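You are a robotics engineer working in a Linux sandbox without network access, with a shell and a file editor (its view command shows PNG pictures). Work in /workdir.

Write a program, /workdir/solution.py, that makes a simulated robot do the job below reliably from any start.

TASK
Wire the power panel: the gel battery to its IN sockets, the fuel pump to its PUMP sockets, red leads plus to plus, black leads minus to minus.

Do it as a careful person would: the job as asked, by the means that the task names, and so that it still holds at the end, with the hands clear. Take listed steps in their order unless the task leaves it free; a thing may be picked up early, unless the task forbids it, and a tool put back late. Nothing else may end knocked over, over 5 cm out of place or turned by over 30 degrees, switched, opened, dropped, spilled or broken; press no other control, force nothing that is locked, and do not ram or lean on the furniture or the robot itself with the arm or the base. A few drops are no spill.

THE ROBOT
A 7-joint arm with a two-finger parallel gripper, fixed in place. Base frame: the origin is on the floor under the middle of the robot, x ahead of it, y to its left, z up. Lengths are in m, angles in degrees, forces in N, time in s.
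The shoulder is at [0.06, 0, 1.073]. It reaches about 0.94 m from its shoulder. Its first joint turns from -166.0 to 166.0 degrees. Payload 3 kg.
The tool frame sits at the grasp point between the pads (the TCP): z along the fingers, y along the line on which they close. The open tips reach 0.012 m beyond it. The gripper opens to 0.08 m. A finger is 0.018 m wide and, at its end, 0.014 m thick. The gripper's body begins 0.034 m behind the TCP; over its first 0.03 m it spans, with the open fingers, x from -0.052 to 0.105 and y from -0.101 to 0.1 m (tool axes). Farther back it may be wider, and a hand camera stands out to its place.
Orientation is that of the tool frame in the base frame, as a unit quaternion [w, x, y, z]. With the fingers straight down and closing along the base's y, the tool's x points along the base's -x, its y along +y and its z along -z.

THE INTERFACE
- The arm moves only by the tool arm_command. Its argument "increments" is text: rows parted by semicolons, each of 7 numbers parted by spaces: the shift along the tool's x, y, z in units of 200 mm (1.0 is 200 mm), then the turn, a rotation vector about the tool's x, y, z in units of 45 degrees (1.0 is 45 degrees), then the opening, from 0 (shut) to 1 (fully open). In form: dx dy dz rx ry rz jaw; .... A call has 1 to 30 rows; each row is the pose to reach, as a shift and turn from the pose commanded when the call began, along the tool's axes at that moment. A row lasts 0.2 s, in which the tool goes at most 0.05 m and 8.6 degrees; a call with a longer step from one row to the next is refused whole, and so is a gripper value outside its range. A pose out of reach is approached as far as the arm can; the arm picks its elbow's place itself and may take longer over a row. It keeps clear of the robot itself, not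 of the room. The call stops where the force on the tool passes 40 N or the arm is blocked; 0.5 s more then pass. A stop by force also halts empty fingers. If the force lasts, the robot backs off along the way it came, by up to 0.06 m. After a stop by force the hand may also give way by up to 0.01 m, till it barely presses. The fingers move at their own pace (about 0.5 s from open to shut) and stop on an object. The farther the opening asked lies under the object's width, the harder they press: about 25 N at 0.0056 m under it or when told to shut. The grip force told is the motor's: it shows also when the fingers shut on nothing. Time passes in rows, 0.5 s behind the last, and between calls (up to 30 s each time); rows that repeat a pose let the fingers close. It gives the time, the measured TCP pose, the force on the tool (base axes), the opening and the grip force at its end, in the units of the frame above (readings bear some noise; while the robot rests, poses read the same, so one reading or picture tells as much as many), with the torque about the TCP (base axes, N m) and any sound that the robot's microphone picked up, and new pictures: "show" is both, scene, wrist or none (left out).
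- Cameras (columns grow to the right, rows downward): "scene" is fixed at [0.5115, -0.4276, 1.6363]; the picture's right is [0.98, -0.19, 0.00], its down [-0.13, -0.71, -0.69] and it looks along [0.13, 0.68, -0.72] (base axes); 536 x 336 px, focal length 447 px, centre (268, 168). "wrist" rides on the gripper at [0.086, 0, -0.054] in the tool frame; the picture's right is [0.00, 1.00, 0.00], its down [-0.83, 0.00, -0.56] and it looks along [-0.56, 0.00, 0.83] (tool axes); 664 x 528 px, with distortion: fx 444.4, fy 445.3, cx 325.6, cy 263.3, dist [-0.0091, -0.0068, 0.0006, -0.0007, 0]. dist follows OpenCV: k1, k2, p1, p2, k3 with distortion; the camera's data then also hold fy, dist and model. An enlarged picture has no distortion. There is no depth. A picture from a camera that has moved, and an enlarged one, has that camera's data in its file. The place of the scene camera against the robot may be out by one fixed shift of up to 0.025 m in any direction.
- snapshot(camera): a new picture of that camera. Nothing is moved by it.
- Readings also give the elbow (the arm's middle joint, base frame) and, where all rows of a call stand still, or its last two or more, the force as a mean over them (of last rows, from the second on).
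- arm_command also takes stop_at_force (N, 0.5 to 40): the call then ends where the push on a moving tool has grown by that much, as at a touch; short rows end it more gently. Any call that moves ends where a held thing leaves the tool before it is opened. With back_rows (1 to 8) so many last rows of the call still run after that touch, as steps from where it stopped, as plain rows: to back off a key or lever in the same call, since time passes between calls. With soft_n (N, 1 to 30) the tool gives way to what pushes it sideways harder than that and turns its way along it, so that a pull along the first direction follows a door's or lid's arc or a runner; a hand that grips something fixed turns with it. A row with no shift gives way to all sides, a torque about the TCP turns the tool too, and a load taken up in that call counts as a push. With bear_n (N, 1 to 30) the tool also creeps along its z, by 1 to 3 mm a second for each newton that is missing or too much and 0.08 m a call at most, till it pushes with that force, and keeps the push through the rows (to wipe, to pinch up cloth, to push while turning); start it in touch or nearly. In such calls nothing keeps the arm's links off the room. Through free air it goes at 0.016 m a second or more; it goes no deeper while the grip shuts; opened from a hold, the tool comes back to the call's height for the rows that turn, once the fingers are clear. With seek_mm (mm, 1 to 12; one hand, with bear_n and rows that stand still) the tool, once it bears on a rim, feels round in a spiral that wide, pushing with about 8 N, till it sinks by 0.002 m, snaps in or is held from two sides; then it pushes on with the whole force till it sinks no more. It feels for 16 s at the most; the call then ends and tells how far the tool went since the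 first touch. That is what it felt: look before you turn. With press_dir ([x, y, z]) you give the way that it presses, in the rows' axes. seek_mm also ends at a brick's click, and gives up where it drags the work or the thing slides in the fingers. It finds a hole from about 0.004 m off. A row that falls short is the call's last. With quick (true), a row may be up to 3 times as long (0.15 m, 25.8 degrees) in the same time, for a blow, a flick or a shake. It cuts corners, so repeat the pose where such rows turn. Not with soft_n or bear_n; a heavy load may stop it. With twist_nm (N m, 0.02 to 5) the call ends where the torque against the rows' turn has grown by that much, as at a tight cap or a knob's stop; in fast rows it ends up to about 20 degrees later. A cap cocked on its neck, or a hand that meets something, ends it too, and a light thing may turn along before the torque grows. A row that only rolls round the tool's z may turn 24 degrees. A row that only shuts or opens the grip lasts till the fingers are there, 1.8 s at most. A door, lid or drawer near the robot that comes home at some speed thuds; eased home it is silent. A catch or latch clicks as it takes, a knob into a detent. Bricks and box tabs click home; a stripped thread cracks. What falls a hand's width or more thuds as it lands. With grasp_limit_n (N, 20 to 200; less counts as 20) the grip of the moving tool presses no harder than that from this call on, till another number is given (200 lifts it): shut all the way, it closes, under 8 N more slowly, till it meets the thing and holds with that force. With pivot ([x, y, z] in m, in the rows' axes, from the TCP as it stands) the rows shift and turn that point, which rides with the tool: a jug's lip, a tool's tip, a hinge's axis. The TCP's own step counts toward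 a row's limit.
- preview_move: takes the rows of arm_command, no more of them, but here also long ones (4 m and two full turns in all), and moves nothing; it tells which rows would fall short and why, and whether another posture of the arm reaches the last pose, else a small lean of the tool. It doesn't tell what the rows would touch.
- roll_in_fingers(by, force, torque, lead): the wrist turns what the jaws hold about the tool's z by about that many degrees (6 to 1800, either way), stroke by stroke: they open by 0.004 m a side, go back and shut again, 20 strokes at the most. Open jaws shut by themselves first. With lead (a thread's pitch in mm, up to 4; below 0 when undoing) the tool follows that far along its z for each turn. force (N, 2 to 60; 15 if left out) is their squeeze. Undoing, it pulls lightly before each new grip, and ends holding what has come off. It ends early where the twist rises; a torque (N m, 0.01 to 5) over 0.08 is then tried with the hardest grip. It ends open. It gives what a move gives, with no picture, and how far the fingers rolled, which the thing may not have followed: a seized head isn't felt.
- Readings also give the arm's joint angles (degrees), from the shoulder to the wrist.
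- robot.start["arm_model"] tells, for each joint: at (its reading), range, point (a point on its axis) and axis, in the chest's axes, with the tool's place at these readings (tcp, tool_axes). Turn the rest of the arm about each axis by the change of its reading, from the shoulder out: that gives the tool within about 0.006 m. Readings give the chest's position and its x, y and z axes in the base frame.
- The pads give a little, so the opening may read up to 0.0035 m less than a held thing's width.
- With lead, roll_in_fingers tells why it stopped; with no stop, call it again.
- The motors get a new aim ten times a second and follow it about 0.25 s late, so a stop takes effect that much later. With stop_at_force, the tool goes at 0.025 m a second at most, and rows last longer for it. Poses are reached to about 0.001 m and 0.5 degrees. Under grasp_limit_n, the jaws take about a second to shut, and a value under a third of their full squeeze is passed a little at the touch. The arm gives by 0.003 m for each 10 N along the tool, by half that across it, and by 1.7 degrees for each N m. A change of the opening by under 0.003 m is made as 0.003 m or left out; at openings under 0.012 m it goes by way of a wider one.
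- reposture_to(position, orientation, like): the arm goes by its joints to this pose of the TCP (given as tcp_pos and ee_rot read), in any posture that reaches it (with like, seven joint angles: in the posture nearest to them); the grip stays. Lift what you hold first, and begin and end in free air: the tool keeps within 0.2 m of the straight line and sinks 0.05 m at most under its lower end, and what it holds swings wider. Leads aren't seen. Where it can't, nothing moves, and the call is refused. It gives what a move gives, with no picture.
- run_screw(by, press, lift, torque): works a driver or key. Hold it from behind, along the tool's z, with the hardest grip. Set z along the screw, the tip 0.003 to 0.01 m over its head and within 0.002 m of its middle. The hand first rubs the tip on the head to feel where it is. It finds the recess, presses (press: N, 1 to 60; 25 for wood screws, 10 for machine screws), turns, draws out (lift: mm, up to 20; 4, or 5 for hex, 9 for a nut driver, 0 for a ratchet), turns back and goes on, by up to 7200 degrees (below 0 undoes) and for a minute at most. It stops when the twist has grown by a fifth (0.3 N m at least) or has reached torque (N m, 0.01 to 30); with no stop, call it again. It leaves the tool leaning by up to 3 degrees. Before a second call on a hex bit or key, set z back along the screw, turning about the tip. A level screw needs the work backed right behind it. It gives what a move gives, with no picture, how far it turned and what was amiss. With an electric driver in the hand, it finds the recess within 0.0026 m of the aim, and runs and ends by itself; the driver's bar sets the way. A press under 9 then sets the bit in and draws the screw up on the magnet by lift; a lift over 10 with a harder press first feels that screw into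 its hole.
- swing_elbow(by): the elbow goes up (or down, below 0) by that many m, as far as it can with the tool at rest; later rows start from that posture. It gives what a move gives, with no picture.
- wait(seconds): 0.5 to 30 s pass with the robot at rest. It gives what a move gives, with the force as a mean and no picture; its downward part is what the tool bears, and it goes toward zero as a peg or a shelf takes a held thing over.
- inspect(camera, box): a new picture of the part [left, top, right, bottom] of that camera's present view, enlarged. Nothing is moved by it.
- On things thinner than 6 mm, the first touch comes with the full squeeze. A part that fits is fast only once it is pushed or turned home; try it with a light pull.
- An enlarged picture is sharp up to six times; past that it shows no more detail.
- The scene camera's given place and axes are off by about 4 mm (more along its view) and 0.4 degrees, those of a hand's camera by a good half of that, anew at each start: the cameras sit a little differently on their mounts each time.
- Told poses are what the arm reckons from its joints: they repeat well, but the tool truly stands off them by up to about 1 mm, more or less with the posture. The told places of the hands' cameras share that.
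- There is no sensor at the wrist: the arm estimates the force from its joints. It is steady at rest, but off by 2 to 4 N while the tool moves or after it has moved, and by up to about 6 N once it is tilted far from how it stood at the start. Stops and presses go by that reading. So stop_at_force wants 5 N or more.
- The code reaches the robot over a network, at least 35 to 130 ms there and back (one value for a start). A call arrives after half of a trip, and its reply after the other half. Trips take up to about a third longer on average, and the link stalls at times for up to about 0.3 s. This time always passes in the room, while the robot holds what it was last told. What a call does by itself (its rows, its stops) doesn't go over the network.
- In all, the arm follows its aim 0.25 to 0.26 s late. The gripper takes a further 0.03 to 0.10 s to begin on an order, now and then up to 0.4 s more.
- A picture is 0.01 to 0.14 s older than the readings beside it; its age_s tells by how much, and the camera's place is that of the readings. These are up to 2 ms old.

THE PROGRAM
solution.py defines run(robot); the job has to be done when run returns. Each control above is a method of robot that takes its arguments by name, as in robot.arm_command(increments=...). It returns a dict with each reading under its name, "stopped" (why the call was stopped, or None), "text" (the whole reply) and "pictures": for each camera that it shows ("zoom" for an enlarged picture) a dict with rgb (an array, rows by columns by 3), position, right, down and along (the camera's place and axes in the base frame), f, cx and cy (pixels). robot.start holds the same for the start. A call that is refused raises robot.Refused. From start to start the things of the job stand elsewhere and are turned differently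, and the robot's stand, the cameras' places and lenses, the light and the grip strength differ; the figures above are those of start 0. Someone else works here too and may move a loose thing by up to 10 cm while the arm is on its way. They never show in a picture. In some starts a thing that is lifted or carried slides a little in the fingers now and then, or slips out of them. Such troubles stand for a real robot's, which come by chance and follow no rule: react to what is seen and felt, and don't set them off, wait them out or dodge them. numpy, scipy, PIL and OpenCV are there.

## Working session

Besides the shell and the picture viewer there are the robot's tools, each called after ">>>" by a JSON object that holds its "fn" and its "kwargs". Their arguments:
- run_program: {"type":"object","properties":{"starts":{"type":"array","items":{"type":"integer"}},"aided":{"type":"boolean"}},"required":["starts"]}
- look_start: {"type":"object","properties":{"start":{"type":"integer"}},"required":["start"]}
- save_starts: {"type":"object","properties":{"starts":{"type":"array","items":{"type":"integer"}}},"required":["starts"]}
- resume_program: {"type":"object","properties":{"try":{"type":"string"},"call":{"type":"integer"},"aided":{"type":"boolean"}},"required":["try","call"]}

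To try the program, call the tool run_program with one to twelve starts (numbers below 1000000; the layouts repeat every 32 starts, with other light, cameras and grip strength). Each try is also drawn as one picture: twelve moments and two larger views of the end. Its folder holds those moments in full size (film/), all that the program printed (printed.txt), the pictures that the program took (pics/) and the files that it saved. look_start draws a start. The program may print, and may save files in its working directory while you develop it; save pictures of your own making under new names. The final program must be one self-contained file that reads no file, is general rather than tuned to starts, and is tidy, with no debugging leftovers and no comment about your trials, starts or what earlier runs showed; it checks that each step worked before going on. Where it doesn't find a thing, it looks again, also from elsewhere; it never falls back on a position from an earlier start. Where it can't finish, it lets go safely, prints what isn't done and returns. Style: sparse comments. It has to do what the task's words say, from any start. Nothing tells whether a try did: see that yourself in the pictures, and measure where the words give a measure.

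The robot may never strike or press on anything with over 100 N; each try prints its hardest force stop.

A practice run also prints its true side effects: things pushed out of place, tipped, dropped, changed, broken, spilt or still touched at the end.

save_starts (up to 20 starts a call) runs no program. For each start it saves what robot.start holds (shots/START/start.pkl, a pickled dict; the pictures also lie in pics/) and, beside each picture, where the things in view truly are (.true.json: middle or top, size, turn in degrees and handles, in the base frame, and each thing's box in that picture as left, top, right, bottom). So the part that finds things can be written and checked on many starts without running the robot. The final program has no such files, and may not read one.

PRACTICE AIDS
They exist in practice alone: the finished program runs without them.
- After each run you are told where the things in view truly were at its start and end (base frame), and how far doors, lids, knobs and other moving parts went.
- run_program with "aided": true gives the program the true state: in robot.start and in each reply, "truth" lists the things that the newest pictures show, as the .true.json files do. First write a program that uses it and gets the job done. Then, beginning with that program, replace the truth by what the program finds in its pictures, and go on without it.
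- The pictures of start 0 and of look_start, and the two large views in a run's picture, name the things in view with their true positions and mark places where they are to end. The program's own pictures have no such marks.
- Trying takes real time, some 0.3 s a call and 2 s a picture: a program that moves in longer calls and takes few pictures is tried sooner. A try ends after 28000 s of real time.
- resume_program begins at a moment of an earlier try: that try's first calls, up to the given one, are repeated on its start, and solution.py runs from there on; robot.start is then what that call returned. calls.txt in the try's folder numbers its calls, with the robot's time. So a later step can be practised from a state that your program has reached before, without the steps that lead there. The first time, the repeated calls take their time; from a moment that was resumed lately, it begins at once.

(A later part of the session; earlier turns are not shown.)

```bash
cd /workdir && cat src/e_plug.py src/f_lead.py
```

```text
# A plug's own axes: y runs from the cord to the pin's tip, with the origin half way along the plug.
PLUG_HALF_WIDTH, PLUG_ROUNDING = 0.006, 0.0017
PLUG_REAR, PLUG_FRONT, PLUG_TIP, PLUG_TAIL = -0.021, 0.005, 0.021, -0.031


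def wrap(angle):
    return (angle + np.pi) % (2 * np.pi) - np.pi


def plug_points(poses, points):
    """Points of plugs that lie on the bench at the (x, y, yaw) poses."""
    poses, (x, y, z) = np.asarray(poses), np.moveaxis(np.asarray(points, float), -1, 0)
    cos, sin = np.cos(poses[..., 2:]), np.sin(poses[..., 2:])
    return np.stack([poses[..., :1] + cos * x - sin * y, poses[..., 1:2] + sin * x + cos * y,
                     PLUG_HALF_WIDTH + z + 0 * cos], -1)


class BenchPicture:
    """Finds the loose plugs in a picture of the bench."""

    def __init__(self, view):
        self.view = view
        self.log = blur(np.log(view.rgb + 8), 0.6)
        r, g, b = np.moveaxis(blur(view.rgb, 0.7), -1, 0)
        red = (r - g - np.maximum(g - b, 0)) / (r + 25)
        shade = self.off_bench(self.log.mean(-1))
        tint = self.off_bench(blur(self.log[..., 2] - self.log[..., 1], 1.3))
        black = np.maximum(ramp(-shade, 0.08, 0.35), ramp(-tint, 0.01, 0.04) * (1 - ramp(shade, 0.35, 0.5)))
        self.maps = {"red": ramp(red * (r / 255 + 0.1), 0.06, 0.13), "black": black * (1 - ramp(red, 0.06, 0.13))}
        self.red = blur(self.maps["red"], 1.3)
        self.dark = blur(self.log[..., 0], 0.9)

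    @staticmethod
    def off_bench(image):
        return image - cv2.resize(ndimage.median_filter(blur(image, 2)[::8, ::8], 13), image.shape[::-1])

    def edge_score(self, poses, reach):
        """How well all parts of a plug's outline show at each pose."""
        sight = plug_points(poses, [[0, -0.008, 0]])[:, 0] - self.view.eye
        across = np.cos(poses[:, 2]) * sight[:, 0] + np.sin(poses[:, 2]) * sight[:, 1]
        normal = np.stack([-sight[:, 2], 0 * across, across], -1)[:, None] / np.hypot(across, sight[:, 2])[:, None, None]
        corner = (PLUG_HALF_WIDTH - PLUG_ROUNDING) * np.sign(normal) + PLUG_ROUNDING * normal
        steps = np.linspace(0, 1, 5)[:, None]
        along = np.array([0.0, 1.0, 0.0])
        parts = []
        for side in (-1, 1):
            parts += [((-0.018 + 0.02 * steps) * along + side * corner, normal),
                      ((0.012 + 0.007 * steps) * along + side * 0.002 * normal, normal),
                      ((-0.0255 - 0.005 * steps) * along + side * (0.0038 - 0.001 * steps) * normal, normal)]
        for y in (PLUG_FRONT - 0.0005, PLUG_REAR + 0.0005):
            parts.append(((steps - 0.5) * [0.008, 0, 0] + [0, y, 0.0055] + 0 * normal, along + 0 * normal))
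        points = np.concatenate([p for p, _ in parts], 1)
        offsets = reach * np.concatenate([n + 0 * p for p, n in parts], 1)
        step = (self.view.sample(plug_points(poses, points + offsets), self.log)
                - self.view.sample(plug_points(poses, points - offsets), self.log))
        step = np.sqrt((step ** 2).mean(-1))
        strength = (step / (step + 0.2)).reshape(len(poses), len(parts), -1).mean(-1)
        return np.exp(np.log(strength + 0.02) @ (np.array([2, 1, 1, 2, 1, 1, 2, 2]) / 12))

    def colour_score(self, poses, colour):
        """How well the body and cone have the colour, and how much the pin shines."""
        def values(xs, ys, z, image):
            return self.view.sample(plug_points(poses, grid(xs, ys, [z])), image).reshape(len(poses), len(xs), -1)

        body = values([-0.0035, 0, 0.0035], [-0.017, -0.008, 0.001], 0.006, self.maps[colour]).mean((1, 2))
        cone = values([0], [-0.026, -0.029, -0.032], 0.001, self.maps[colour]).mean((1, 2))
        left, *middle, right = values([-0.004, -0.0008, 0, 0.0008, 0.004], np.linspace(0.01, 0.018, 4), 0.001,
                                      self.log[..., 1].copy()).swapaxes(0, 1)
        shine = ramp(np.max(middle, 0) - np.maximum(left, right), 0.05, 0.35).mean(-1)
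        filled = body ** 2 if colour == "red" else np.sqrt(np.minimum(2 * body, 1))
        return filled * np.sqrt(np.minimum(1.5 * cone, 1)) * (0.4 + 0.6 * shine)

    def fit(self, poses, colour):
        """Score and pose of the best plug among or next to the poses."""
        scores = self.edge_score(poses, 0.0013) * self.colour_score(poses, colour)
        pose = poses[scores.argmax()]
        if scores.max() > 0.15:
            for step, reach in ((0.0006, 0.0008), (0.00025, 0.0006)):
                poses = pose + grid(*[np.arange(-3, 4) * step] * 2, np.arange(-3, 4) * step * 50)
                pose = poses[self.edge_score(poses, reach).argmax()]
        return float((self.edge_score(pose[None], 0.0011) * self.colour_score(pose[None], colour))[0]), pose

    def cord_score(self, points, normal, colour):
        """How well a cord of the colour shows at the points, running across `normal`."""
        if colour == "red":
            return self.view.sample(points, self.red)
        beside = [np.maximum(*(self.view.sample(points + side * reach * normal, self.dark) for reach in (0.0038, 0.007)))
                  for side in (-1, 1)]
        depth = np.maximum(np.minimum(*beside) - self.view.sample(points, self.dark) - 0.02, 0)
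        return np.minimum(1.3 * depth / (depth + 0.1), 1) * self.view.sees(points)

    def cord_map(self, colour):
        if colour == "red":
            return self.red
        return ramp(cv2.morphologyEx(self.dark, cv2.MORPH_BLACKHAT, np.ones((13, 13))), 0.05, 0.25)

    def unbroken(self, point, direction, colour):
        """How surely a cord runs on through a crossing; a black one tells nothing."""
        if colour != "red":
            return 0.45
        stretch = point + np.linspace(-0.004, 0.004, 17)[:, None] * direction / np.linalg.norm(direction)
        return self.view.sample(stretch, self.maps["red"]).min()

    def blobs(self, colour):
        """Poses where a patch of the colour has about a plug body's shape."""
        xs, ys = np.arange(-0.5, 0.5, 0.0015), np.arange(-0.26, 0.08, 0.0015)
        points = grid(xs, ys, [PLUG_HALF_WIDTH]).reshape(len(xs), len(ys), 3)
        free = (points[..., 1] < -0.008) | (np.abs(points[..., 0]) > 0.33)
        flat = (self.view.sample(points, self.maps[colour]) * self.view.sees(points) * free).astype(np.float32)
        dx, dy = np.mgrid[-15:16, -15:16] * 0.0015
        yaws, responses = np.radians(np.arange(0, 180, 15)), []
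        for yaw in yaws:
            across, along = np.abs(dx * np.cos(yaw) + dy * np.sin(yaw)), np.abs(dy * np.cos(yaw) - dx * np.sin(yaw))
            inside, beside = (across < 0.0065) & (along < 0.014), (across > 0.011) & (across < 0.016) & (along < 0.014)
            responses.append(cv2.filter2D(flat, -1, inside / inside.sum() - 0.5 * beside / beside.sum()))
        best = np.max(responses, 0)
        i, j = np.nonzero((best == ndimage.maximum_filter(best, 11)) & (best > 0.35))
        order = np.argsort(-best[i, j])[:24]
        return np.c_[xs[i], ys[j], yaws[np.argmax(responses, 0)[i, j]]][order]

    def plugs(self, colour):
        """Scores and poses of the plugs of one colour."""
        tries = grid(np.arange(-4, 5) * 0.0015, np.arange(-7, 8) * 0.002, np.radians([-18, -9, 0, 9, 18]))
        found = []
        for x, y, yaw in self.blobs(colour):
            poses = []
            for heading in (yaw, yaw + np.pi):
                body = [x, y] + tries[:, :2] @ turn_z(heading)[:2, :2].T
                yaws = wrap(heading + tries[:, 2])
                poses.append(np.c_[body + 0.008 * np.c_[-np.sin(yaws), np.cos(yaws)], yaws])
            found.append(self.fit(np.concatenate(poses), colour))
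        kept = []
        for score, pose in sorted(found, key=lambda item: -item[0]):
            whole = self.view.sees(plug_points(pose, [[0, PLUG_TIP, 0], [0, PLUG_TAIL, 0]]), 4).all()
            corners = plug_points(pose, grid([-0.004, 0.004], [PLUG_REAR, PLUG_FRONT], [0]))
            on_board = np.any((corners[:, 1] > -0.008) & (np.abs(corners[:, 0]) < 0.32))
            if score > 0.2 and whole and not on_board and all(apart(pose, other) > 0.0115 for _, other in kept):
                kept.append((score, pose))
        return kept


def apart(pose, other):
    """Least distance between the axes of two plug bodies."""
    axis = grid([0], np.linspace(PLUG_REAR, PLUG_FRONT, 7), [0])
    return np.linalg.norm(plug_points(pose, axis)[:, None] - plug_points(other, axis), axis=-1).min()



CORD_LENGTH, CORD_WAVE = 0.264, -0.67
SEATED_Y = -0.006


def plug_axis(plugs, along):
    """Points on the axes of plugs that are given as (x, y, yaw, height)."""
    x, y, yaw, z = np.moveaxis(np.asarray(plugs, float)[..., None], -2, 0)
    return np.stack([x - np.sin(yaw) * along, y + np.cos(yaw) * along, z + 0 * np.asarray(along)], -1)


def cord_shapes(ends, count=32):
    """For each (left, right) pair of plugs, the cord that is bent least from its wavy U at rest."""
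    tails = plug_axis(ends, [PLUG_TAIL])[:, :, 0]
    s, orders = (np.arange(count) + 0.5) / count, np.arange(1, 7)
    modes = np.sin(np.pi * np.outer(orders, s)) / orders[:, None]
    rest = ends[:, :1, 2] - np.pi / 2 + (np.pi + ends[:, 1:, 2] - ends[:, :1, 2]) * s + CORD_WAVE * np.sin(4 * np.pi * s)
    bend = np.zeros((len(ends), len(orders)))
    for _ in range(14):
        heading = rest + bend @ modes
        steps = np.stack([np.cos(heading), np.sin(heading)], 1) * CORD_LENGTH / count
        miss = tails[:, 1, :2] - tails[:, 0, :2] - steps.sum(-1)
        slope = np.stack([-steps[:, 1], steps[:, 0]], 1) @ modes.T
        pull = np.linalg.solve(slope @ slope.swapaxes(1, 2) + 1e-7 * np.eye(2), miss[..., None] + slope @ bend[..., None])
        bend += np.clip((slope.swapaxes(1, 2) @ pull)[..., 0] - bend, -0.5, 0.5)
    s = np.linspace(0, 1, count + 1)
    flat = np.pad(steps.cumsum(-1), ((0, 0), (0, 0), (1, 0))) + tails[:, 0, :2, None] + miss[..., None] * s
    return np.concatenate([flat.swapaxes(1, 2), cord_heights(ends, s)[..., None]], -1)


def cord_heights(ends, s):
    """Height along cords: they stand out stiffly from a plug that is in its socket, and else lie on the bench."""
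    lifts = [(ends[..., end, 3:] == SOCKET_HEIGHT) * np.interp(run, [0, 0.25, 0.62, 0.76], [0.045, 0.034, 0.021, 0])
             for end, run in enumerate((s, 1 - s))]
    return 0.003 + np.hypot(*lifts)


def resample(curve, count):
    run = np.r_[0, np.linalg.norm(np.diff(curve, axis=0), axis=1).cumsum()]
    return np.stack([np.interp(np.linspace(0, run[-1], count), run, values) for values in curve.T], -1), run[-1]


def cheapest_way(picture, colour, ends):
    """A first guess at a cord of any shape: the way from plug to plug that keeps best to cord-like pixels."""
    cost = 1.03 - picture.cord_map(colour)[::2, ::2]
    index = np.arange(cost.size).reshape(cost.shape)
    steps = [(0, 1), (1, 0), (1, 1), (1, -1)]
    source = np.tile(index[1:-1, 1:-1].ravel(), len(steps))
    target = np.concatenate([np.roll(index, np.negative(step), (0, 1))[1:-1, 1:-1].ravel() for step in steps])
    weight = (cost.flat[source] + cost.flat[target]) * np.repeat(np.hypot(*np.transpose(steps)), len(source) // len(steps))
    pixels = np.clip(picture.view.pixels(plug_axis(ends, [PLUG_TAIL])[:, 0]) / 2, 1, np.array(cost.shape[::-1]) - 2)
    first, last = index[tuple(np.round(pixels).astype(int).T[::-1])]
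    _, previous = dijkstra(sparse.csr_matrix((weight, (source, target)), (cost.size,) * 2), False, last, True)
    way = [first]
    while previous[way[-1]] >= 0:
        way.append(previous[way[-1]])
    way = resample(2.0 * np.transpose(np.unravel_index(way, cost.shape)[::-1]), 49)[0]
    way[1:-1] = ndimage.gaussian_filter1d(way, 1.0, axis=0, mode="nearest")[1:-1]
    return picture.view.on_plane(way, 2, cord_heights(ends, np.linspace(0, 1, len(way))))


def trace_cord(picture, colour, cord):
    """How well a cord near the guessed one shows in the picture, and its course."""
    for cell, reach, stiffness in ((0.0012, 34, 1.0), (0.0007, 14, 1.0), (0.0004, 10, 2.0)):
        normal = np.cross(np.gradient(cord, axis=0), UP)
        normal /= np.linalg.norm(normal, axis=1, keepdims=True) + 1e-9
        offsets = np.arange(-reach, reach + 1) * cell
        points = cord[:, None] + offsets[:, None] * normal[:, None]
        gain = picture.cord_score(points, normal[:, None], colour)
        swerve = stiffness * ((offsets[:, None] - offsets) / 0.0055) ** 2
        total, links = -swerve[reach] * 100, []
        for row in gain[1:]:
            links.append((total - swerve).argmax(1))
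            total = (total - swerve).max(1) + row
        way = [reach]
        for link in links[::-1]:
            way.append(link[way[-1]])
        rows = np.arange(len(cord))
        cord, shown = points[rows, way[::-1]], gain[rows, way[::-1]]
        cord[1:-1] = ndimage.gaussian_filter1d(cord, 0.7, axis=0, mode="nearest")[1:-1]
        cord, length = resample(cord, len(cord))
    return float(shown.mean() - 4 * max(abs(length - CORD_LENGTH) - 0.012, 0)), cord


class Lead:
    """A lead as seen: its plugs from left to right, and the cord between them."""

    def __init__(self, colour, plugs, pictures):
        self.colour = colour
        self.plugs = np.array(sorted(plugs, key=lambda plug: plug[0]))
        self.seated = self.plugs[:, 3] == SOCKET_HEIGHT
        guess = cord_shapes(self.plugs[None], 48)[0]
        self.picture = max(pictures, key=lambda picture: picture.view.sees(guess, 10).mean()
                           - np.linalg.norm(picture.view.eye[:2] - guess[:, :2].mean(0)))
        self.score, self.cord = trace_cord(self.picture, colour, guess)
        if self.score < 0.8:
            score, cord = trace_cord(self.picture, colour, cheapest_way(self.picture, colour, self.plugs))
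            if score - 0.1 > self.score:
                self.score, self.cord = score - 0.1, cord

    def strand(self):
        """The lead from pin to pin, drawn on from each plug along the way to the boxes."""
        fronts = plug_axis(self.plugs, [PLUG_FRONT])[:, 0]
        return np.vstack([fronts[0] + [0, 1, 0], fronts[0], self.cord, fronts[1], fronts[1] + [0, 1, 0]])


def find_leads(pictures, colour, seated):
    """The two leads of a colour, the left one first, or None. `seated` holds the plugs known to be in."""
    plugs = [(1.0, plug) for plug in seated]
    sighted = [(score - 0.3 * np.linalg.norm(picture.view.eye[:2] - pose[:2]), pose)
               for picture in pictures for score, pose in picture.plugs(colour)]
    for score, pose in sorted(sighted, key=lambda item: -item[0]):
        if len(plugs) < 7 and all(apart(pose, plug[:3]) > 0.0115 for _, plug in plugs[len(seated):]):
            plugs.append((score, np.r_[pose, PLUG_HALF_WIDTH]))
    leads = {}
    for i, j in itertools.combinations(range(len(plugs)), 2):
        tails = plug_axis([plugs[i][1], plugs[j][1]], [PLUG_TAIL])[:, 0]
        if np.linalg.norm(tails[0] - tails[1]) < CORD_LENGTH + 0.005:
            lead = Lead(colour, [plugs[i][1], plugs[j][1]], pictures)
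            if lead.score > 0.4:
                leads[i, j] = lead
    choices = [(leads[a].score + leads[b].score + sum(plugs[k][0] for k in a + b), a, b)
               for a, b in itertools.combinations(leads, 2)
               if len(set(a + b)) == 4 and set(range(len(seated))) <= set(a + b)]
    if not choices:
        return None
    return sorted((leads[pair] for pair in max(choices)[1:]),
                  key=lambda lead: lead.plugs[:, 0].mean() + 10 * lead.plugs[lead.seated, 0].sum())


def overpasses(leads):
    """For each two leads, the signed count of the places where the first passes over the second."""
    count = np.zeros((len(leads), len(leads)), int)
    for i, j in itertools.combinations(range(len(leads)), 2):
        a, b = leads[i].strand(), leads[j].strand()
        da, db, offset = np.diff(a, axis=0)[:, None], np.diff(b, axis=0)[None], b[None, :-1] - a[:-1, None]
        turn = np.cross(da, db)[..., 2] + 1e-15
        ta, tb = np.cross(offset, db)[..., 2] / turn, np.cross(offset, da)[..., 2] / turn
        for m, n in np.argwhere((ta >= 0) & (ta < 1) & (tb >= 0) & (tb < 1)):
            on_a, on_b = a[m] + ta[m, n] * da[m, 0], b[n] + tb[m, n] * db[0, n]
            if m in (0, len(a) - 2) or n in (0, len(b) - 2):
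                first_on_top = m in (0, len(a) - 2)
            elif abs(on_a[2] - on_b[2]) > 0.015:
                first_on_top = on_a[2] > on_b[2]
            else:
                first_on_top = (leads[i].picture.unbroken(on_a, da[m, 0], leads[i].colour)
                                > leads[j].picture.unbroken(on_b, db[0, n], leads[j].colour))
            if first_on_top:
                count[i, j] += np.sign(turn[m, n])
            else:
                count[j, i] -= np.sign(turn[m, n])
    return count
```

```bash
cd /workdir && cat src/g_plan.py src/m_arm.py
```

```text
HAND_TILT = np.radians(21)
GRIP_BACK, GRIP_HEIGHT, CORD_GRIP_HEIGHT, FINGER = 0.013, 0.0165, 0.0148, 0.014
LAY_Y = -0.06
HAND_POINTS = np.vstack([
    grid([-0.03, -0.01, 0.01, 0.03], np.linspace(-0.103, 0.103, 21), [-0.034, -0.06, -0.09]),
    grid([-0.052], [-0.03, 0, 0.03], [-0.042, -0.078]),
    grid([0.065, 0.085, 0.105], np.linspace(-0.024, 0.024, 5), [-0.048, -0.09]),
    grid([-0.009, 0.009], [-0.027, -0.013, 0.013, 0.027], [0.012, -0.01]),
])


def hand_axes(yaw=0.0, tilt=HAND_TILT):
    """Tool axes in the fixture frame: fingers down and leant forward by `tilt`, camera behind them."""
    s, c = np.sin(tilt), np.cos(tilt)
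    return turn_z(yaw) @ np.array([[0, -1, 0], [-c, 0, s], [-s, 0, -c]])


def hand_hits(grip):
    """Whether the hand at a grip (x, y, yaw, height, gap) would hit the boxes, and a plug in each socket."""
    x, y, z = (grip[[0, 1, 3]] + HAND_POINTS @ hand_axes(grip[2]).T).T
    boxes = (np.abs(x) < 0.308) & (y > -0.003) & (z < 0.112) | (np.abs(x) < 0.328) & (y > -0.011) & (z < 0.011)
    plugs = (np.abs(x - SOCKET_X[:, None]) < 0.012) & (y > -0.031) & (y < 0) & (np.abs(z - SOCKET_HEIGHT) < 0.008)
    return boxes.any(), plugs.any(1)


def body_grips(plugs, skew=0.0):
    """Grips on the bodies of plugs, with the hand turned against them by `skew`."""
    x, y, _ = np.moveaxis(plug_axis(plugs, [-GRIP_BACK])[..., 0, :], -1, 0)
    gap = 2 * PLUG_HALF_WIDTH / np.cos(skew) + 0.018 * np.abs(np.tan(skew)) + 0.009
    return np.stack(np.broadcast_arrays(x, y, plugs[..., 2] + skew, GRIP_HEIGHT, gap), -1)


def grip_choices(lead, end):
    """Grips on a plug's body or on the cord behind it, their costs, and which are firm enough to plug it in."""
    skews = np.radians([0, -7, 7, -14, 14, -21, 21])
    grips, costs = list(body_grips(lead.plugs[end], skews)), list(2 * skews ** 2)
    cord = resample(lead.cord[::1 - 2 * end], 33)[0]
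    for k, skew in itertools.product((2, 4, 6, 8), (0, -0.5, 0.5)):
        dx, dy, _ = cord[k - 1] - cord[k + 1]
        grips.append([*cord[k, :2], np.arctan2(-dx, dy) + skew, CORD_GRIP_HEIGHT, 0.018 + 0.012 * abs(skew)])
        costs.append(1.3 + 0.08 * k + abs(skew))
    grips, costs = np.array(grips), np.array(costs)
    backward = np.abs(wrap(grips[:, 2])) > np.radians(95)
    grips[:, 2] = wrap(grips[:, 2] + np.pi * backward)
    return grips, costs, (grips[:, 3] == GRIP_HEIGHT) & ~backward


def lead_points(ends, cords):
    """Points along whole leads, as (x, y, height, radius)."""
    bodies = plug_axis(ends, [0.018, 0.009, 0.001, -0.008, -0.017, -0.026])
    points = np.concatenate([bodies[:, 0], cords, bodies[:, 1, ::-1]], 1)
    radii = np.array([0.002, 0.002, 0.006, 0.006, 0.006, 0.004])
    radii = np.r_[radii, np.full(cords.shape[1], 0.002), radii[::-1]]
    return np.concatenate([points, radii[:, None] + 0 * points[..., :1]], -1)


def offsets_from(poses, points):
    dx, dy, yaw = points[..., 0] - poses[..., :1], points[..., 1] - poses[..., 1:2], poses[..., 2:3]
    return dx * np.cos(yaw) + dy * np.sin(yaw), dy * np.cos(yaw) - dx * np.sin(yaw)


def snag_risk(grips, points, margin):
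    """Cost of what lies or hangs where the fingers come down."""
    across, along = offsets_from(grips, points)
    height, radius = points[..., 2], points[..., 3]
    along = along + (height - GRIP_HEIGHT) * np.tan(HAND_TILT)
    depth = radius + np.minimum(grips[..., 4:] / 2 + FINGER - np.abs(across), 0.011 - np.abs(along))
    raised = ramp(height, 0.008, 0.016)
    weight = np.where(radius > 0.003, 12, 3 + raised)
    return (weight * (0.25 * ramp(depth, -margin - 0.008 * raised, 0) ** 2 + 0.75 * ramp(depth, -0.002, 0.005))).max(-1)


def hook_risk(plugs, points):
    """Cost of raised cords above a plug's pin and body."""
    across, along = offsets_from(plugs, points)
    depth = np.minimum(0.008 - np.abs(across), 0.021 - np.abs(along))
    return (0.8 * ramp(points[..., 2], 0.008, 0.016) * ramp(depth, -0.012, -0.002)).max(-1)


def way_in(grip, plug, points):
    """Where beside a grip to come down and go up, so that no raised cord gets between the fingers or onto the pin."""
    raised = np.vstack([points[points[:, 2] > 0.012], [9, 9, 0, 0]])
    shifts = grid(np.arange(-4, 5) * 0.012, np.arange(-4, 1) * 0.012, [0]) @ turn_z(grip[2]).T
    grips, plugs = grip + np.pad(shifts, ((0, 0), (0, 2))), plug[:3] + shifts
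    costs = snag_risk(grips, raised, 0.004) + 3 * hook_risk(plugs, raised) + 15 * np.linalg.norm(shifts, axis=1)
    return shifts[np.argmin(costs + [50 * hand_hits(other)[0] for other in grips])]


class Planner:
    """Beam search for an order of moves that keeps cords out of the fingers and leaves no leads hooked together.

    A move puts one plug in its socket or lays it down on one of a row of spots. Each plug's
    places are numbered: where it is now, the spots, its socket.
    """

    def __init__(self, leads):
        spots = grid(np.arange(-0.36, 0.37, 0.02), [LAY_Y], [0], [PLUG_HALF_WIDTH])
        plugs = np.concatenate([lead.plugs for lead in leads])
        self.places = np.array([[plug, *spots, [x, SEATED_Y, 0, SOCKET_HEIGHT]] for plug, x in zip(plugs, SOCKET_X)])
        self.home = len(spots) + 1
        self.start = np.where(plugs[:, 3] == SOCKET_HEIGHT, self.home, 0)
        self.passes = overpasses(leads)
        self.fronts = plug_axis(self.places, [PLUG_FRONT])[..., 0, 0]
        self.grips, self.grip_costs, self.firm = map(np.array, zip(*(grip_choices(leads[p // 2], p % 2) for p in range(8))))
        hits = [[hand_hits(grip) for grip in grips] for grips in self.grips]
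        self.grip_costs += [[50 * boxes for boxes, _ in row] for row in hits]
        self.blocked = 12.0 * np.array([[seated for _, seated in row] for row in hits])
        size = self.home + 1
        self.strain = np.full((4, 2, size, size), np.inf)
        self.spot_risk = np.zeros((4, size, size, 8, size), np.float32)
        self.grip_risk = np.zeros((4, size, size) + self.grip_costs.shape, np.float32)
        for i, lead in enumerate(leads):
            self.tabulate(i, lead)
        self.to_go = np.array([self.cost_alone(i) for i in range(4)])

    def tabulate(self, i, lead):
        """For each way in which a lead may lie: the cost of getting it so, and how it hinders each plug."""
        a, b = grid(*[np.arange(self.home + 1)] * 2).T
        ends = np.stack([self.places[2 * i, a], self.places[2 * i + 1, b]], 1)
        span = np.diff(plug_axis(ends, [-0.015])[:, :, 0, :2], axis=1)[:, 0]
        gap, length = span[:, 0], np.linalg.norm(span, axis=1)
        now = (a == self.start[2 * i]) & (b == self.start[2 * i + 1])
        keep = (gap > 0.02) & (length < 0.225) | now
        a, b, ends, gap, length, now = (values[keep] for values in (a, b, ends, gap, length, now))
        for end, (own, other) in enumerate(((a, b), (b, a))):
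            limit = np.where(other == self.home, 0.16, 0.148)
            self.strain[i, end, a, b] = (np.maximum(length - limit, 0) / 0.025) ** 2 + (np.maximum(0.07 - gap, 0) / 0.035) ** 2
            # A loose plug turns outward as the cord is stretched, and inward as it is squeezed.
            swing = 7 * (gap - np.where(own == 0, gap[now], 0.115)) * (own != self.home)
            ends[:, end, 2] += (1 - 2 * end) * np.clip(swing, -0.5, 0.7)
        cords = cord_shapes(ends)
        cords[now] = resample(lead.cord, cords.shape[1])[0]
        points = lead_points(ends, cords)
        spots = self.places[0, 1:-1, None]
        on_spots = (snag_risk(body_grips(spots), points, 0.016) + hook_risk(spots, points)).T
        for p in range(8):
            others = points
            if p // 2 == i:
                own, others = ((a, points[:, 19:]), (b, points[:, :-19]))[p % 2]
                self.spot_risk[i, a, b, p, own] = snag_risk(body_grips(ends[:, p % 2]), others, 0.008) * (own != self.home)
            else:
                self.spot_risk[i, a, b, p, 1:-1] = on_spots
            self.grip_risk[i, a, b, p] = (snag_risk(self.grips[p, :, None], others, 0.006) + hook_risk(self.places[p, 0], others)).T

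    def cost_alone(self, i):
        """Cost of plugging in one lead from each way in which it may lie, if there were no others."""
        a, b = np.indices(self.strain.shape[2:])
        cost = np.full(a.shape, 99.0)
        for _ in range(12):
            cost[-1, -1] = 0
            for end, own in enumerate((a, b)):
                p = 2 * i + end
                grips, spot = self.grip_costs[p] + self.grip_risk[i, :, :, p], self.spot_risk[i, a, b, p, own]
                after = cost + self.strain[i, end]
                lay = np.where(own == 0, grips.min(-1), spot) + np.delete(after, [0, -1], end).min(end, keepdims=True)
                plug_in = np.where(own == 0, (grips + 99 * ~self.firm[p]).min(-1), spot) + after.take([-1], end)
                cost = np.minimum(cost, np.where(own == self.home, 99, 1 + np.minimum(lay, plug_in)))
        return cost

    def grip_table(self, states, p):
        """Cost of each grip on a plug that hasn't been moved yet."""
        return (self.grip_costs[p] + (states == self.home) @ self.blocked[p].T
                + sum(self.grip_risk[i, states[:, 2 * i], states[:, 2 * i + 1], p] for i in range(4)))

    def hindrance(self, states, p, firm=False):
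        cost = sum(self.spot_risk[i, states[:, 2 * i], states[:, 2 * i + 1], p, states[:, p]] for i in range(4))
        unmoved = states[:, p] == 0
        cost[unmoved] = (self.grip_table(states[unmoved], p) + 99 * firm * ~self.firm[p]).min(1)
        return cost

    def moves(self, states, passes, p):
        """Where one plug can go from each state: the parent's number, the new state and passes, and the cost."""
        i, end = divmod(p, 2)
        strain = self.strain[i, 0].T[states[:, p + 1]] if end == 0 else self.strain[i, 1][states[:, p - 1]]
        allowed = np.isfinite(strain) & (states[:, p, None] != self.home)
        allowed[:, 0] = False
        parent, place = np.nonzero(allowed)
        old, new, passes, plugged = states[parent], states[parent], passes[parent], place == self.home
        new[:, p] = place
        cost = np.where(plugged, self.hindrance(states, p, True)[parent], self.hindrance(states, p)[parent])
        cost += 1 + strain[parent, place] + 0.7 * self.hindrance(new, p)
        before, after = self.fronts[p, old[:, p]], self.fronts[p, place]
        cost += np.abs(after - before)
        for j in set(range(4)) - {i}:
            under, hooked = passes[:, j, i] != 0, passes[:, j, i] * passes[:, i, j] != 0
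            if i // 2 != j // 2:
                cost += 0.3 * under + plugged * (0.7 * under + 3 * hooked)
            left, right = self.fronts[2 * j, old[:, 2 * j]], self.fronts[2 * j + 1, old[:, 2 * j + 1]]
            for sign, x in ((-1, before), (1, after)):
                passes[:, i, j] += sign * (1 - 2 * end) * ((x > left).astype(int) - (x > right))
        return parent, new, passes, cost

    def estimate(self, states, passes):
        """Cost still to come, apart from hindrances; in a finished state, the cost of what is left tangled."""
        total = sum(self.to_go[i, states[:, 2 * i], states[:, 2 * i + 1]] for i in range(4))
        done = (states == self.home).reshape(-1, 4, 2).all(-1)
        for i, j in itertools.permutations(range(4), 2):
            if i // 2 != j // 2:
                total += np.abs(passes[:, i, j]) * np.where(done[:, i], 30, 1.5)
            else:
                total += 0.75 * (passes[:, i, j] * passes[:, j, i] != 0)
        return total

    def plan(self, reluctance, width=2500):
        """The cheapest moves found, each as a plug's number and its new pose. `reluctance` adds to the first move's cost."""
        states, passes, costs, routes = self.start[None], self.passes[None], np.zeros(1), np.zeros((1, 0, 2), int)
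        best_cost, best_route = np.inf, []
        mix = np.random.default_rng(0).integers(1, 2 ** 40, 24)
        while len(states) and routes.shape[1] < 28:
            options = [self.moves(states, passes, p) for p in range(8)]
            moved = np.concatenate([np.full(len(option[0]), p) for p, option in enumerate(options)])
            parent, states, passes, extra = map(np.concatenate, zip(*options))
            costs = costs[parent] + extra + reluctance[moved] * (routes.shape[1] == 0)
            totals = costs + self.estimate(states, passes)
            order = np.argsort(totals)[:8 * width]
            order = order[totals[order] < best_cost]
            keys = np.c_[states[order], passes[order].reshape(-1, 16)] @ mix
            order = order[np.sort(np.unique(keys, return_index=True)[1])]
            outlook = totals[order] + 0.6 * sum(np.minimum(self.hindrance(states[order], p, True), 4) for p in range(8))
            order = order[np.argsort(outlook)[:width]]
            states, passes, costs, totals = states[order], passes[order], costs[order], totals[order]
            step = np.c_[moved[order], states[np.arange(len(order)), moved[order]]]
            routes = np.concatenate([routes[parent[order]], step[:, None]], 1)
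            for k in np.flatnonzero((states == self.home).all(1))[:1]:
                best_cost, best_route = totals[k], routes[k]
        if best_cost == np.inf and len(routes):
            best_route = routes[0]
        self.cost = best_cost
        return [(p, self.places[p, place]) for p, place in best_route]

    def best_grip(self, p, firm, reluctance):
        return int(np.argmin(self.grip_table(self.start[None], p)[0] + 99 * firm * ~self.firm[p] + reluctance))

class Arm:
    """Motion and pictures, in the fixture frame."""

    def __init__(self, robot):
        self.robot, self.reply = robot, robot.start
        self.frame, self.camera_shift = Frame(), np.zeros(3)
        self.gap = min(robot.start["opening"], 0.08)

    @property
    def pos(self):
        return self.frame.local(self.reply["tcp_pos"])

    @property
    def axes(self):
        return self.frame.axes.T @ Rotation.from_quat(np.roll(self.reply["ee_rot"], -1)).as_matrix()

    @property
    def force(self):
        return np.array(self.reply["contact_force"]) @ self.frame.axes

    def line(self, pos=None, axes=None, gap=None, step=0.045, rest=0, after=None):
        """Poses, one for each row, that lead straight to the given one."""
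        path = list(after or [])
        pos0, axes0, gap0 = path[-1] if path else (self.pos, self.axes, self.gap)
        shift = np.zeros(3) if pos is None else np.asarray(pos, float) - pos0
        turn = np.zeros(3) if axes is None else Rotation.from_matrix(axes0.T @ axes).as_rotvec()
        count = max(1, int(np.ceil(max(np.linalg.norm(shift) / step, np.linalg.norm(turn) / 0.135))))
        for t in np.arange(1, count + 1) / count:
            path.append((pos0 + t * shift, axes0 @ Rotation.from_rotvec(t * turn).as_matrix(), gap0 if gap is None else gap))
        return path + path[-1:] * rest

    def follow(self, path, **options):
        """Run the poses; True if nothing stopped the arm."""
        while path:
            pos0, axes0 = self.pos, self.axes
            rows = [[*((pos - pos0) @ axes0 / 0.2), *(Rotation.from_matrix(axes0.T @ axes).as_rotvec() / (np.pi / 4)), gap / 0.08]
                    for pos, axes, gap in path[:30]]
            self.reply = self.robot.arm_command(increments="; ".join(" ".join(f"{v:.5f}" for v in row) for row in rows), **options)
            self.gap, path = path[len(rows) - 1][2], path[30:]
            if self.reply["stopped"]:
                return False
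        return True

    def move(self, pos=None, axes=None, gap=None, step=0.045, rest=0, **options):
        return self.follow(self.line(pos, axes, gap, step, rest), **options)

    def view(self, picture):
        return View(picture, self.frame, self.camera_shift)

    def look(self):
        return self.view(self.robot.snapshot(camera="wrist")["pictures"]["wrist"])

    def zoom(self, box):
        return self.view(self.robot.inspect(camera="wrist", box=[int(v) for v in box])["pictures"]["zoom"])
```

```bash
cd /workdir && cat src/n_job.py devrun.py dev.py
```

```text
COLOURS = ("red", "black", "red", "black")
OPEN_GAP, PICK_GAP, RELEASE_GAP = 0.08, 0.025, 0.021
HOVER_HEIGHT, CARRY_HEIGHT = 0.1, 0.086


class Job:
    def __init__(self, robot):
        self.robot, self.arm = robot, Arm(robot)
        self.sockets = grid(SOCKET_X.ravel(), [0], [SOCKET_HEIGHT])
        self.filled = np.zeros(8, bool)
        self.penalties = np.zeros(8)

    def locate(self):
        arm = self.arm
        arm.frame, _ = find_fixture(View(self.robot.start["pictures"]["scene"]))
        pictures, in_hand = [], []
        for x in (-0.15, 0.15):
            arm.move([x, -0.11, 0.21], hand_axes(0, 0), OPEN_GAP, rest=1)
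            pictures.append(arm.look().picture)
            in_hand.append(View(pictures[-1], Frame(arm.frame.world(arm.pos), arm.frame.axes @ arm.axes)))
        arm.camera_shift = camera_shift(in_hand, OPEN_GAP)
        arm.frame = refine_fixture(arm.frame, [arm.view(picture) for picture in pictures])
        for pair in ((5, 7), (4, 6), (1, 3), (0, 2)):
            arm.move([self.sockets[list(pair), 0].mean(), -0.045, 0.075], hand_axes(), rest=1)
            view = arm.look()
            for p in pair:
                hole = find_hole(view, self.sockets[p])
                if hole is not None:
                    self.sockets[p] = hole

    def survey(self):
        arm = self.arm
        pictures = []
        stations = np.array([-0.23, 0.0, 0.24])
        for x in stations if arm.pos[0] < 0 else stations[::-1]:
            arm.move([x, -0.11, 0.26], hand_axes(0, np.radians(-20)), OPEN_GAP, rest=1)
            pictures.append(BenchPicture(arm.look()))
        self.pictures = pictures
        found = [find_leads(pictures, colour, [np.array([self.sockets[p, 0], SEATED_Y, 0, SOCKET_HEIGHT])
                                               for p in np.flatnonzero(self.filled) if COLOURS[p // 2] == colour])
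                 for colour in ("red", "black")]
        if None in found:
            return None
        return [found[0][0], found[1][0], found[0][1], found[1][1]]

    def pick(self, plug, colour):
        """Take a plug and lift it. Returns the hand's yaw against the plug, or None if it isn't held."""
        arm = self.arm
        yaw = grip_yaw(plug, self.filled)
        axes, grip = hand_axes(yaw), grip_position(plug)
        arm.move(grip + axes[:, 2] * (HOVER_HEIGHT - grip[2]) / axes[2, 2], axes, PICK_GAP, rest=1)
        steps = np.arange(-3, 4)
        score, pose = BenchPicture(arm.look()).fit(plug[:3] + grid(steps * 0.001, steps * 0.001, steps * 0.03), colour)
        self.note("hover", round(score, 2), ((pose - plug[:3]) * [1000, 1000, 57]).round(1))
        arm.move(grip - 0.02 * axes[:, 2], step=0.03)
        if arm.move(grip, step=0.005, stop_at_force=10):
            arm.move(gap=0)
        self.note("shut")
        if not self.holds_plug():
            arm.move(gap=PICK_GAP)
            arm.move(grip - 0.09 * axes[:, 2], step=0.03)
            return None
        self.peek("grip")
        if not arm.move([*grip[:2], CARRY_HEIGHT], step=0.005, stop_at_force=10):
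            self.note("lift stopped")
        return wrap(yaw - plug[2])

    def holds_plug(self):
        return 0.0095 < self.arm.reply["opening"] < 0.0135

    def lay(self, plug, skew):
        arm = self.arm
        grip, axes = grip_position(plug), hand_axes(plug[2] + (skew if abs(skew) > 0.45 else 0))
        arm.follow(arm.line(grip + 0.015 * UP, step=0.025, after=arm.line([*grip[:2], CARRY_HEIGHT], axes, step=0.025)))
        arm.move(grip + 0.0005 * UP, step=0.005, stop_at_force=8)
        self.note("laid")
        self.peek("laid")
        arm.move(gap=PICK_GAP)
        arm.move(grip - 0.09 * axes[:, 2], step=0.03)

    def insert(self, p):
        arm = self.arm
        axes = hand_axes()
        ready = self.sockets[p] + GRIP_POINT - [0, PLUG_TIP + 0.006, 0]
        path = arm.line([ready[0], ready[1] - 0.012, CARRY_HEIGHT], axes, step=0.025)
        arm.follow(arm.line(ready, step=0.012, rest=1, after=path))
        self.note("ready")
        self.peek("ready")
        if self.holds_plug():
            inward = list(axes[1])
            arm.move(rest=2, bear_n=25, seek_mm=4, press_dir=inward)
            self.note("seek")
            if "snap" not in arm.reply["text"]:
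                arm.move(rest=7, bear_n=28, press_dir=inward)
                self.note("push")
            start = arm.pos
            self.filled[p] = not arm.move(start - [0, 0.009, 0], step=0.001, stop_at_force=6)
            self.note("pull")
            if self.filled[p]:
                arm.move(rest=4, bear_n=20, press_dir=inward)
                self.note("again")
            else:
                arm.move(ready - [0, 0.01, 0], step=0.01)
                self.lay(np.array([ready[0], LAY_Y, 0, PLUG_HALF_WIDTH]), 0)
                return
        arm.move(gap=RELEASE_GAP)
        arm.move(arm.pos + [0, -0.025, 0.055], step=0.03)

    def run(self):
        self.locate()
        for _ in range(30):
            leads = self.survey()
            self.seen(leads)
            if leads is None or self.filled.all():
                break
            plan = Planner(leads, self.penalties).plan(3000)
            self.planned(plan)
            if not plan:
                break
            p, goal = plan[0]
            skew = self.pick(leads[p // 2].plugs[p % 2], COLOURS[p // 2])
            if skew is None:
                self.penalties[p] += 1
            elif goal[3] == SOCKET_HEIGHT:
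                self.insert(p)
            else:
                self.lay(goal, skew)


import pickle,re,os
np.set_printoptions(precision=1,suppress=True,linewidth=200)
class DevJob(Job):
    def __init__(self,robot):
        super().__init__(robot); self.k=0; self.log=open('log.txt','w'); self.D={'pics':[]}; self.calls=0; self.truth=None
        for name in ('snapshot','inspect','arm_command'):
            def wrapd(f,name=name):
                def g(**kw):
                    r=f(**kw); self.calls+=1
                    for n,pic in r['pictures'].items():
                        self.D['pics'].append(dict(pic=pic,truth=r.get('truth'),call=self.calls,pos=self.arm.pos,axes=self.arm.axes,opening=self.arm.reply['opening'],tag=''))
                    if name=='arm_command' and r['stopped'] and not (kw.get('seek_mm') or kw.get('stop_at_force')==6): self.say('  STOP',self.calls,r['stopped'][:90])
                    if name=='arm_command' and 'heard' in r['text'] and not kw.get('bear_n'): self.say('  HEARD',self.calls,re.findall('heard.*',r['text']))
                    return r
                return g
            setattr(robot,name,wrapd(getattr(robot,name)))
    def say(self,*a): print(*a,file=self.log,flush=True)
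    def note(self,n,*a):
        r=self.arm.reply
        self.say(f'  {n} c{self.calls} t{r["time"]:.0f}',self.arm.pos*1000,'F',self.arm.force.round(0),f'o{r["opening"]*1000:.1f}',*a,*re.findall('heard: .*',r['text']),re.sub(r'stopped in row \d+: ','',r['stopped'] or '')[:28])
    def peek(self,tag):
        self.arm.zoom([242,370,408,502]); self.D['pics'][-1]['tag']=tag
    def flush(self):
        self.D.update(frame=(self.arm.frame.origin,self.arm.frame.axes),shift=self.arm.camera_shift,sockets=self.sockets,filled=self.filled.copy())
        pickle.dump(self.D,open(f'step{self.k:02d}.pkl','wb')); self.D={'pics':[]}; self.k+=1
    def seen(self,leads):
        if self.k==0: self.say('sockets',((self.sockets-grid(SOCKET_X.ravel(),[0],[SOCKET_HEIGHT]))[:,[0,2]]*1000).ravel())
        self.D['leads']=leads and [dict(plugs=l.plugs,cord=l.cord,score=l.score) for l in leads]
        if leads:
            o=overpasses(leads)
            self.say(f'STEP {self.k} c{self.calls}',' | '.join(' '.join('in' if q[3]>0.01 else f'{q[0]*1000:.0f},{q[1]*1000:.0f},{np.degrees(q[2]):.0f}' for q in l.plugs)+f' ({l.score:.2f})' for l in leads),{f'{i}/{j}':int(o[i,j]) for i,j in np.argwhere(o)})
        else: self.say(f'STEP {self.k} c{self.calls} NOT FOUND')
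        self.flush()
    def planned(self,plan):
        self.say(' plan',' '.join(f"{'rb'[p//2%2]}{p//2}{'LR'[p%2]}"+('!' if q[3]>0.01 else f"@{q[0]*100:.0f}") for p,q in plan))
def run(robot):
    job=DevJob(robot)
    try: job.run()
    finally: job.flush(); print('filled',job.filled.astype(int),'steps',job.k)
import pickle,glob,re,time
from lib import *
from PIL import Image
np.set_printoptions(precision=3,suppress=True,linewidth=200)
def datas(pat='007'):
    for f in sorted(glob.glob(f'runs/{pat}_start*/data.pkl'),key=lambda f:int(re.findall(r'start(\d+)',f)[0])):
        yield int(re.findall(r'start(\d+)',f)[0]),pickle.load(open(f,'rb'))
def u8(a): return np.ascontiguousarray(np.clip(a,0,255).astype(np.uint8))
def lab(im,t):
    im=u8(im); cv2.putText(im,str(t),(3,16),0,0.55,(0,255,0),1); return im
def sheet(ims,cols,name='v/a.png'):
    ims=[u8(i if i.ndim==3 else np.dstack([i]*3)) for i in ims]
    h=max(i.shape[0] for i in ims); w=max(i.shape[1] for i in ims)
    ims=[np.pad(i,((0,h-i.shape[0]),(0,w-i.shape[1]),(0,0))) for i in ims]
    while len(ims)%cols: ims.append(ims[0]*0)
    Image.fromarray(np.vstack([np.hstack(ims[i:i+cols]) for i in range(0,len(ims),cols)])).save(name)
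def toolframe(rep): return Frame(rep['tcp_pos'],Rotation.from_quat(np.roll(rep['ee_rot'],-1)).as_matrix())
def fyaw(fr): return np.arctan2(fr.axes[1,0],fr.axes[0,0])
def prep(D):
    sh=D['shots']; S=camera_shift([View(sh[f's{i}']['pic'],toolframe(sh[f's{i}']['reply'])) for i in range(3)],0.08)
    fr=Frame(D['frame'][0],turn_z(D['frame'][1])); fr=refine_fixture(fr,[View(sh[f's{i}']['pic'],fr,S) for i in range(3)])
    return S,fr
def truth_plugs(D,fr):
    T={}
    for s in D['shots'].values():
        for t in s['truth']:
            if 'plug' in t['name']: T[tuple(t['centre'])]=t
    P=[]
    for t in T.values():
        c=fr.local(t['centre']); yaw=(np.radians(t['yaw'])-fyaw(fr)+np.pi)%(2*np.pi)-np.pi
        P.append((t['name'].split()[0],np.array([c[0],c[1],yaw])))
    return sorted(P,key=lambda p:p[1][0])
def prep(D):
    sh=D['shots']; ns=[n for n in sh if n[0]=='s']; S=camera_shift([View(sh[n]['pic'],toolframe(sh[n]['reply'])) for n in ns],0.08)
    fr=Frame(D['frame'][0],turn_z(D['frame'][1])); fr=refine_fixture(fr,[View(sh[n]['pic'],fr,S) for n in ns])
    return S,fr
def top(v,x0,x1,y0,y1,cell,z=0.003,image=None):
    xs,ys=np.arange(x0,x1,cell),np.arange(y1,y0,-cell)
    return np.swapaxes(v.sample(grid(xs,ys,[z]).reshape(len(xs),len(ys),3),image),0,1)
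def draw(leads,pics,cell=0.001,x0=-0.42,x1=0.46):
    xs,ys=np.arange(x0,x1,cell),np.arange(0.03,-0.27,-cell); G=grid(xs,ys,[0.003]).reshape(len(xs),len(ys),3)
    k=np.argmin([abs(G[...,0]-p.view.eye[0]) for p in pics],0)
    im=u8(np.swapaxes(sum(p.view.sample(G)*(k==i)[...,None] for i,p in enumerate(pics)),0,1))
    px=lambda p:np.round(np.c_[(p[:,0]-x0)/cell,(0.03-p[:,1])/cell]).astype(np.int32)
    for i,l in enumerate(leads):
        c=[(255,255,0),(0,255,0),(255,0,255),(0,255,255)][i%4]
        cv2.polylines(im,[px(l.strand()[1:-1])],False,c,1)
    return im
def show_plan(plan): return ' '.join(f"{'rb'[p//2%2]}{p//2}{'LR'[p%2]}"+('!' if q[3]>0.01 else f"@{q[0]*100:.0f}") for p,q in plan)
def step(run,k):
    D=pickle.load(open(f'runs/{run}/step{k:02d}.pkl','rb')); D['fr']=Frame(*D['frame'])
    for p in D['pics']: p['view']=View(p['pic'],D['fr'],D['shift'])
    D['survey']=[p for p in D['pics'] if p['pos'][2]>0.24 and not p['tag']]
    return D
def tplugs(D,pics=None):
    T={}
    for p in pics or D['survey']:
        for t in p['truth'] or []:
            if 'plug' in t['name']:
                c=D['fr'].local(t['centre'])
                if all(np.linalg.norm(c-k)>0.004 for k in T): T[tuple(c)]=(t['name'].split()[0],np.array([c[0],c[1],wrap(np.radians(t['yaw'])-fyaw(D['fr'])),c[2]]),t['tilt'])
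    return sorted(T.values(),key=lambda t:t[1][0])
def annotated(D,i):
    p=D['survey'][i]; im=u8(p['pic']['rgb']).copy()
    for k,l in enumerate(D['leads'] or []):
        for q in np.round(p['view'].pixels(l['cord'][::2])).astype(int): cv2.circle(im,tuple(map(int,q)),1,[(255,255,0),(0,255,0),(0,0,255),(0,255,255)][k],-1)
    return im[::-1,::-1]
def three(run,k):
    D=step(run,k); o=np.argsort([p['pos'][0] for p in D['survey']])
    return [lab(annotated(D,i)[60:480],f'{run} {k}') for i in o]
def seated_of(D,colour): return [np.array([D['sockets'][p,0],SEATED_Y,0,SOCKET_HEIGHT]) for p in np.flatnonzero(D['filled']) if COLOURS[p//2]==colour]
def leads_of(D):
    B=[BenchPicture(p['view']) for p in D['survey']]; r,b=[find_leads(B,c,seated_of(D,c)) for c in ('red','black')]
    L=[r[0],b[0],r[1],b[1]] if r and b else None
    D['leads']=L and [dict(cord=l.cord,plugs=l.plugs) for l in L]; return L
```

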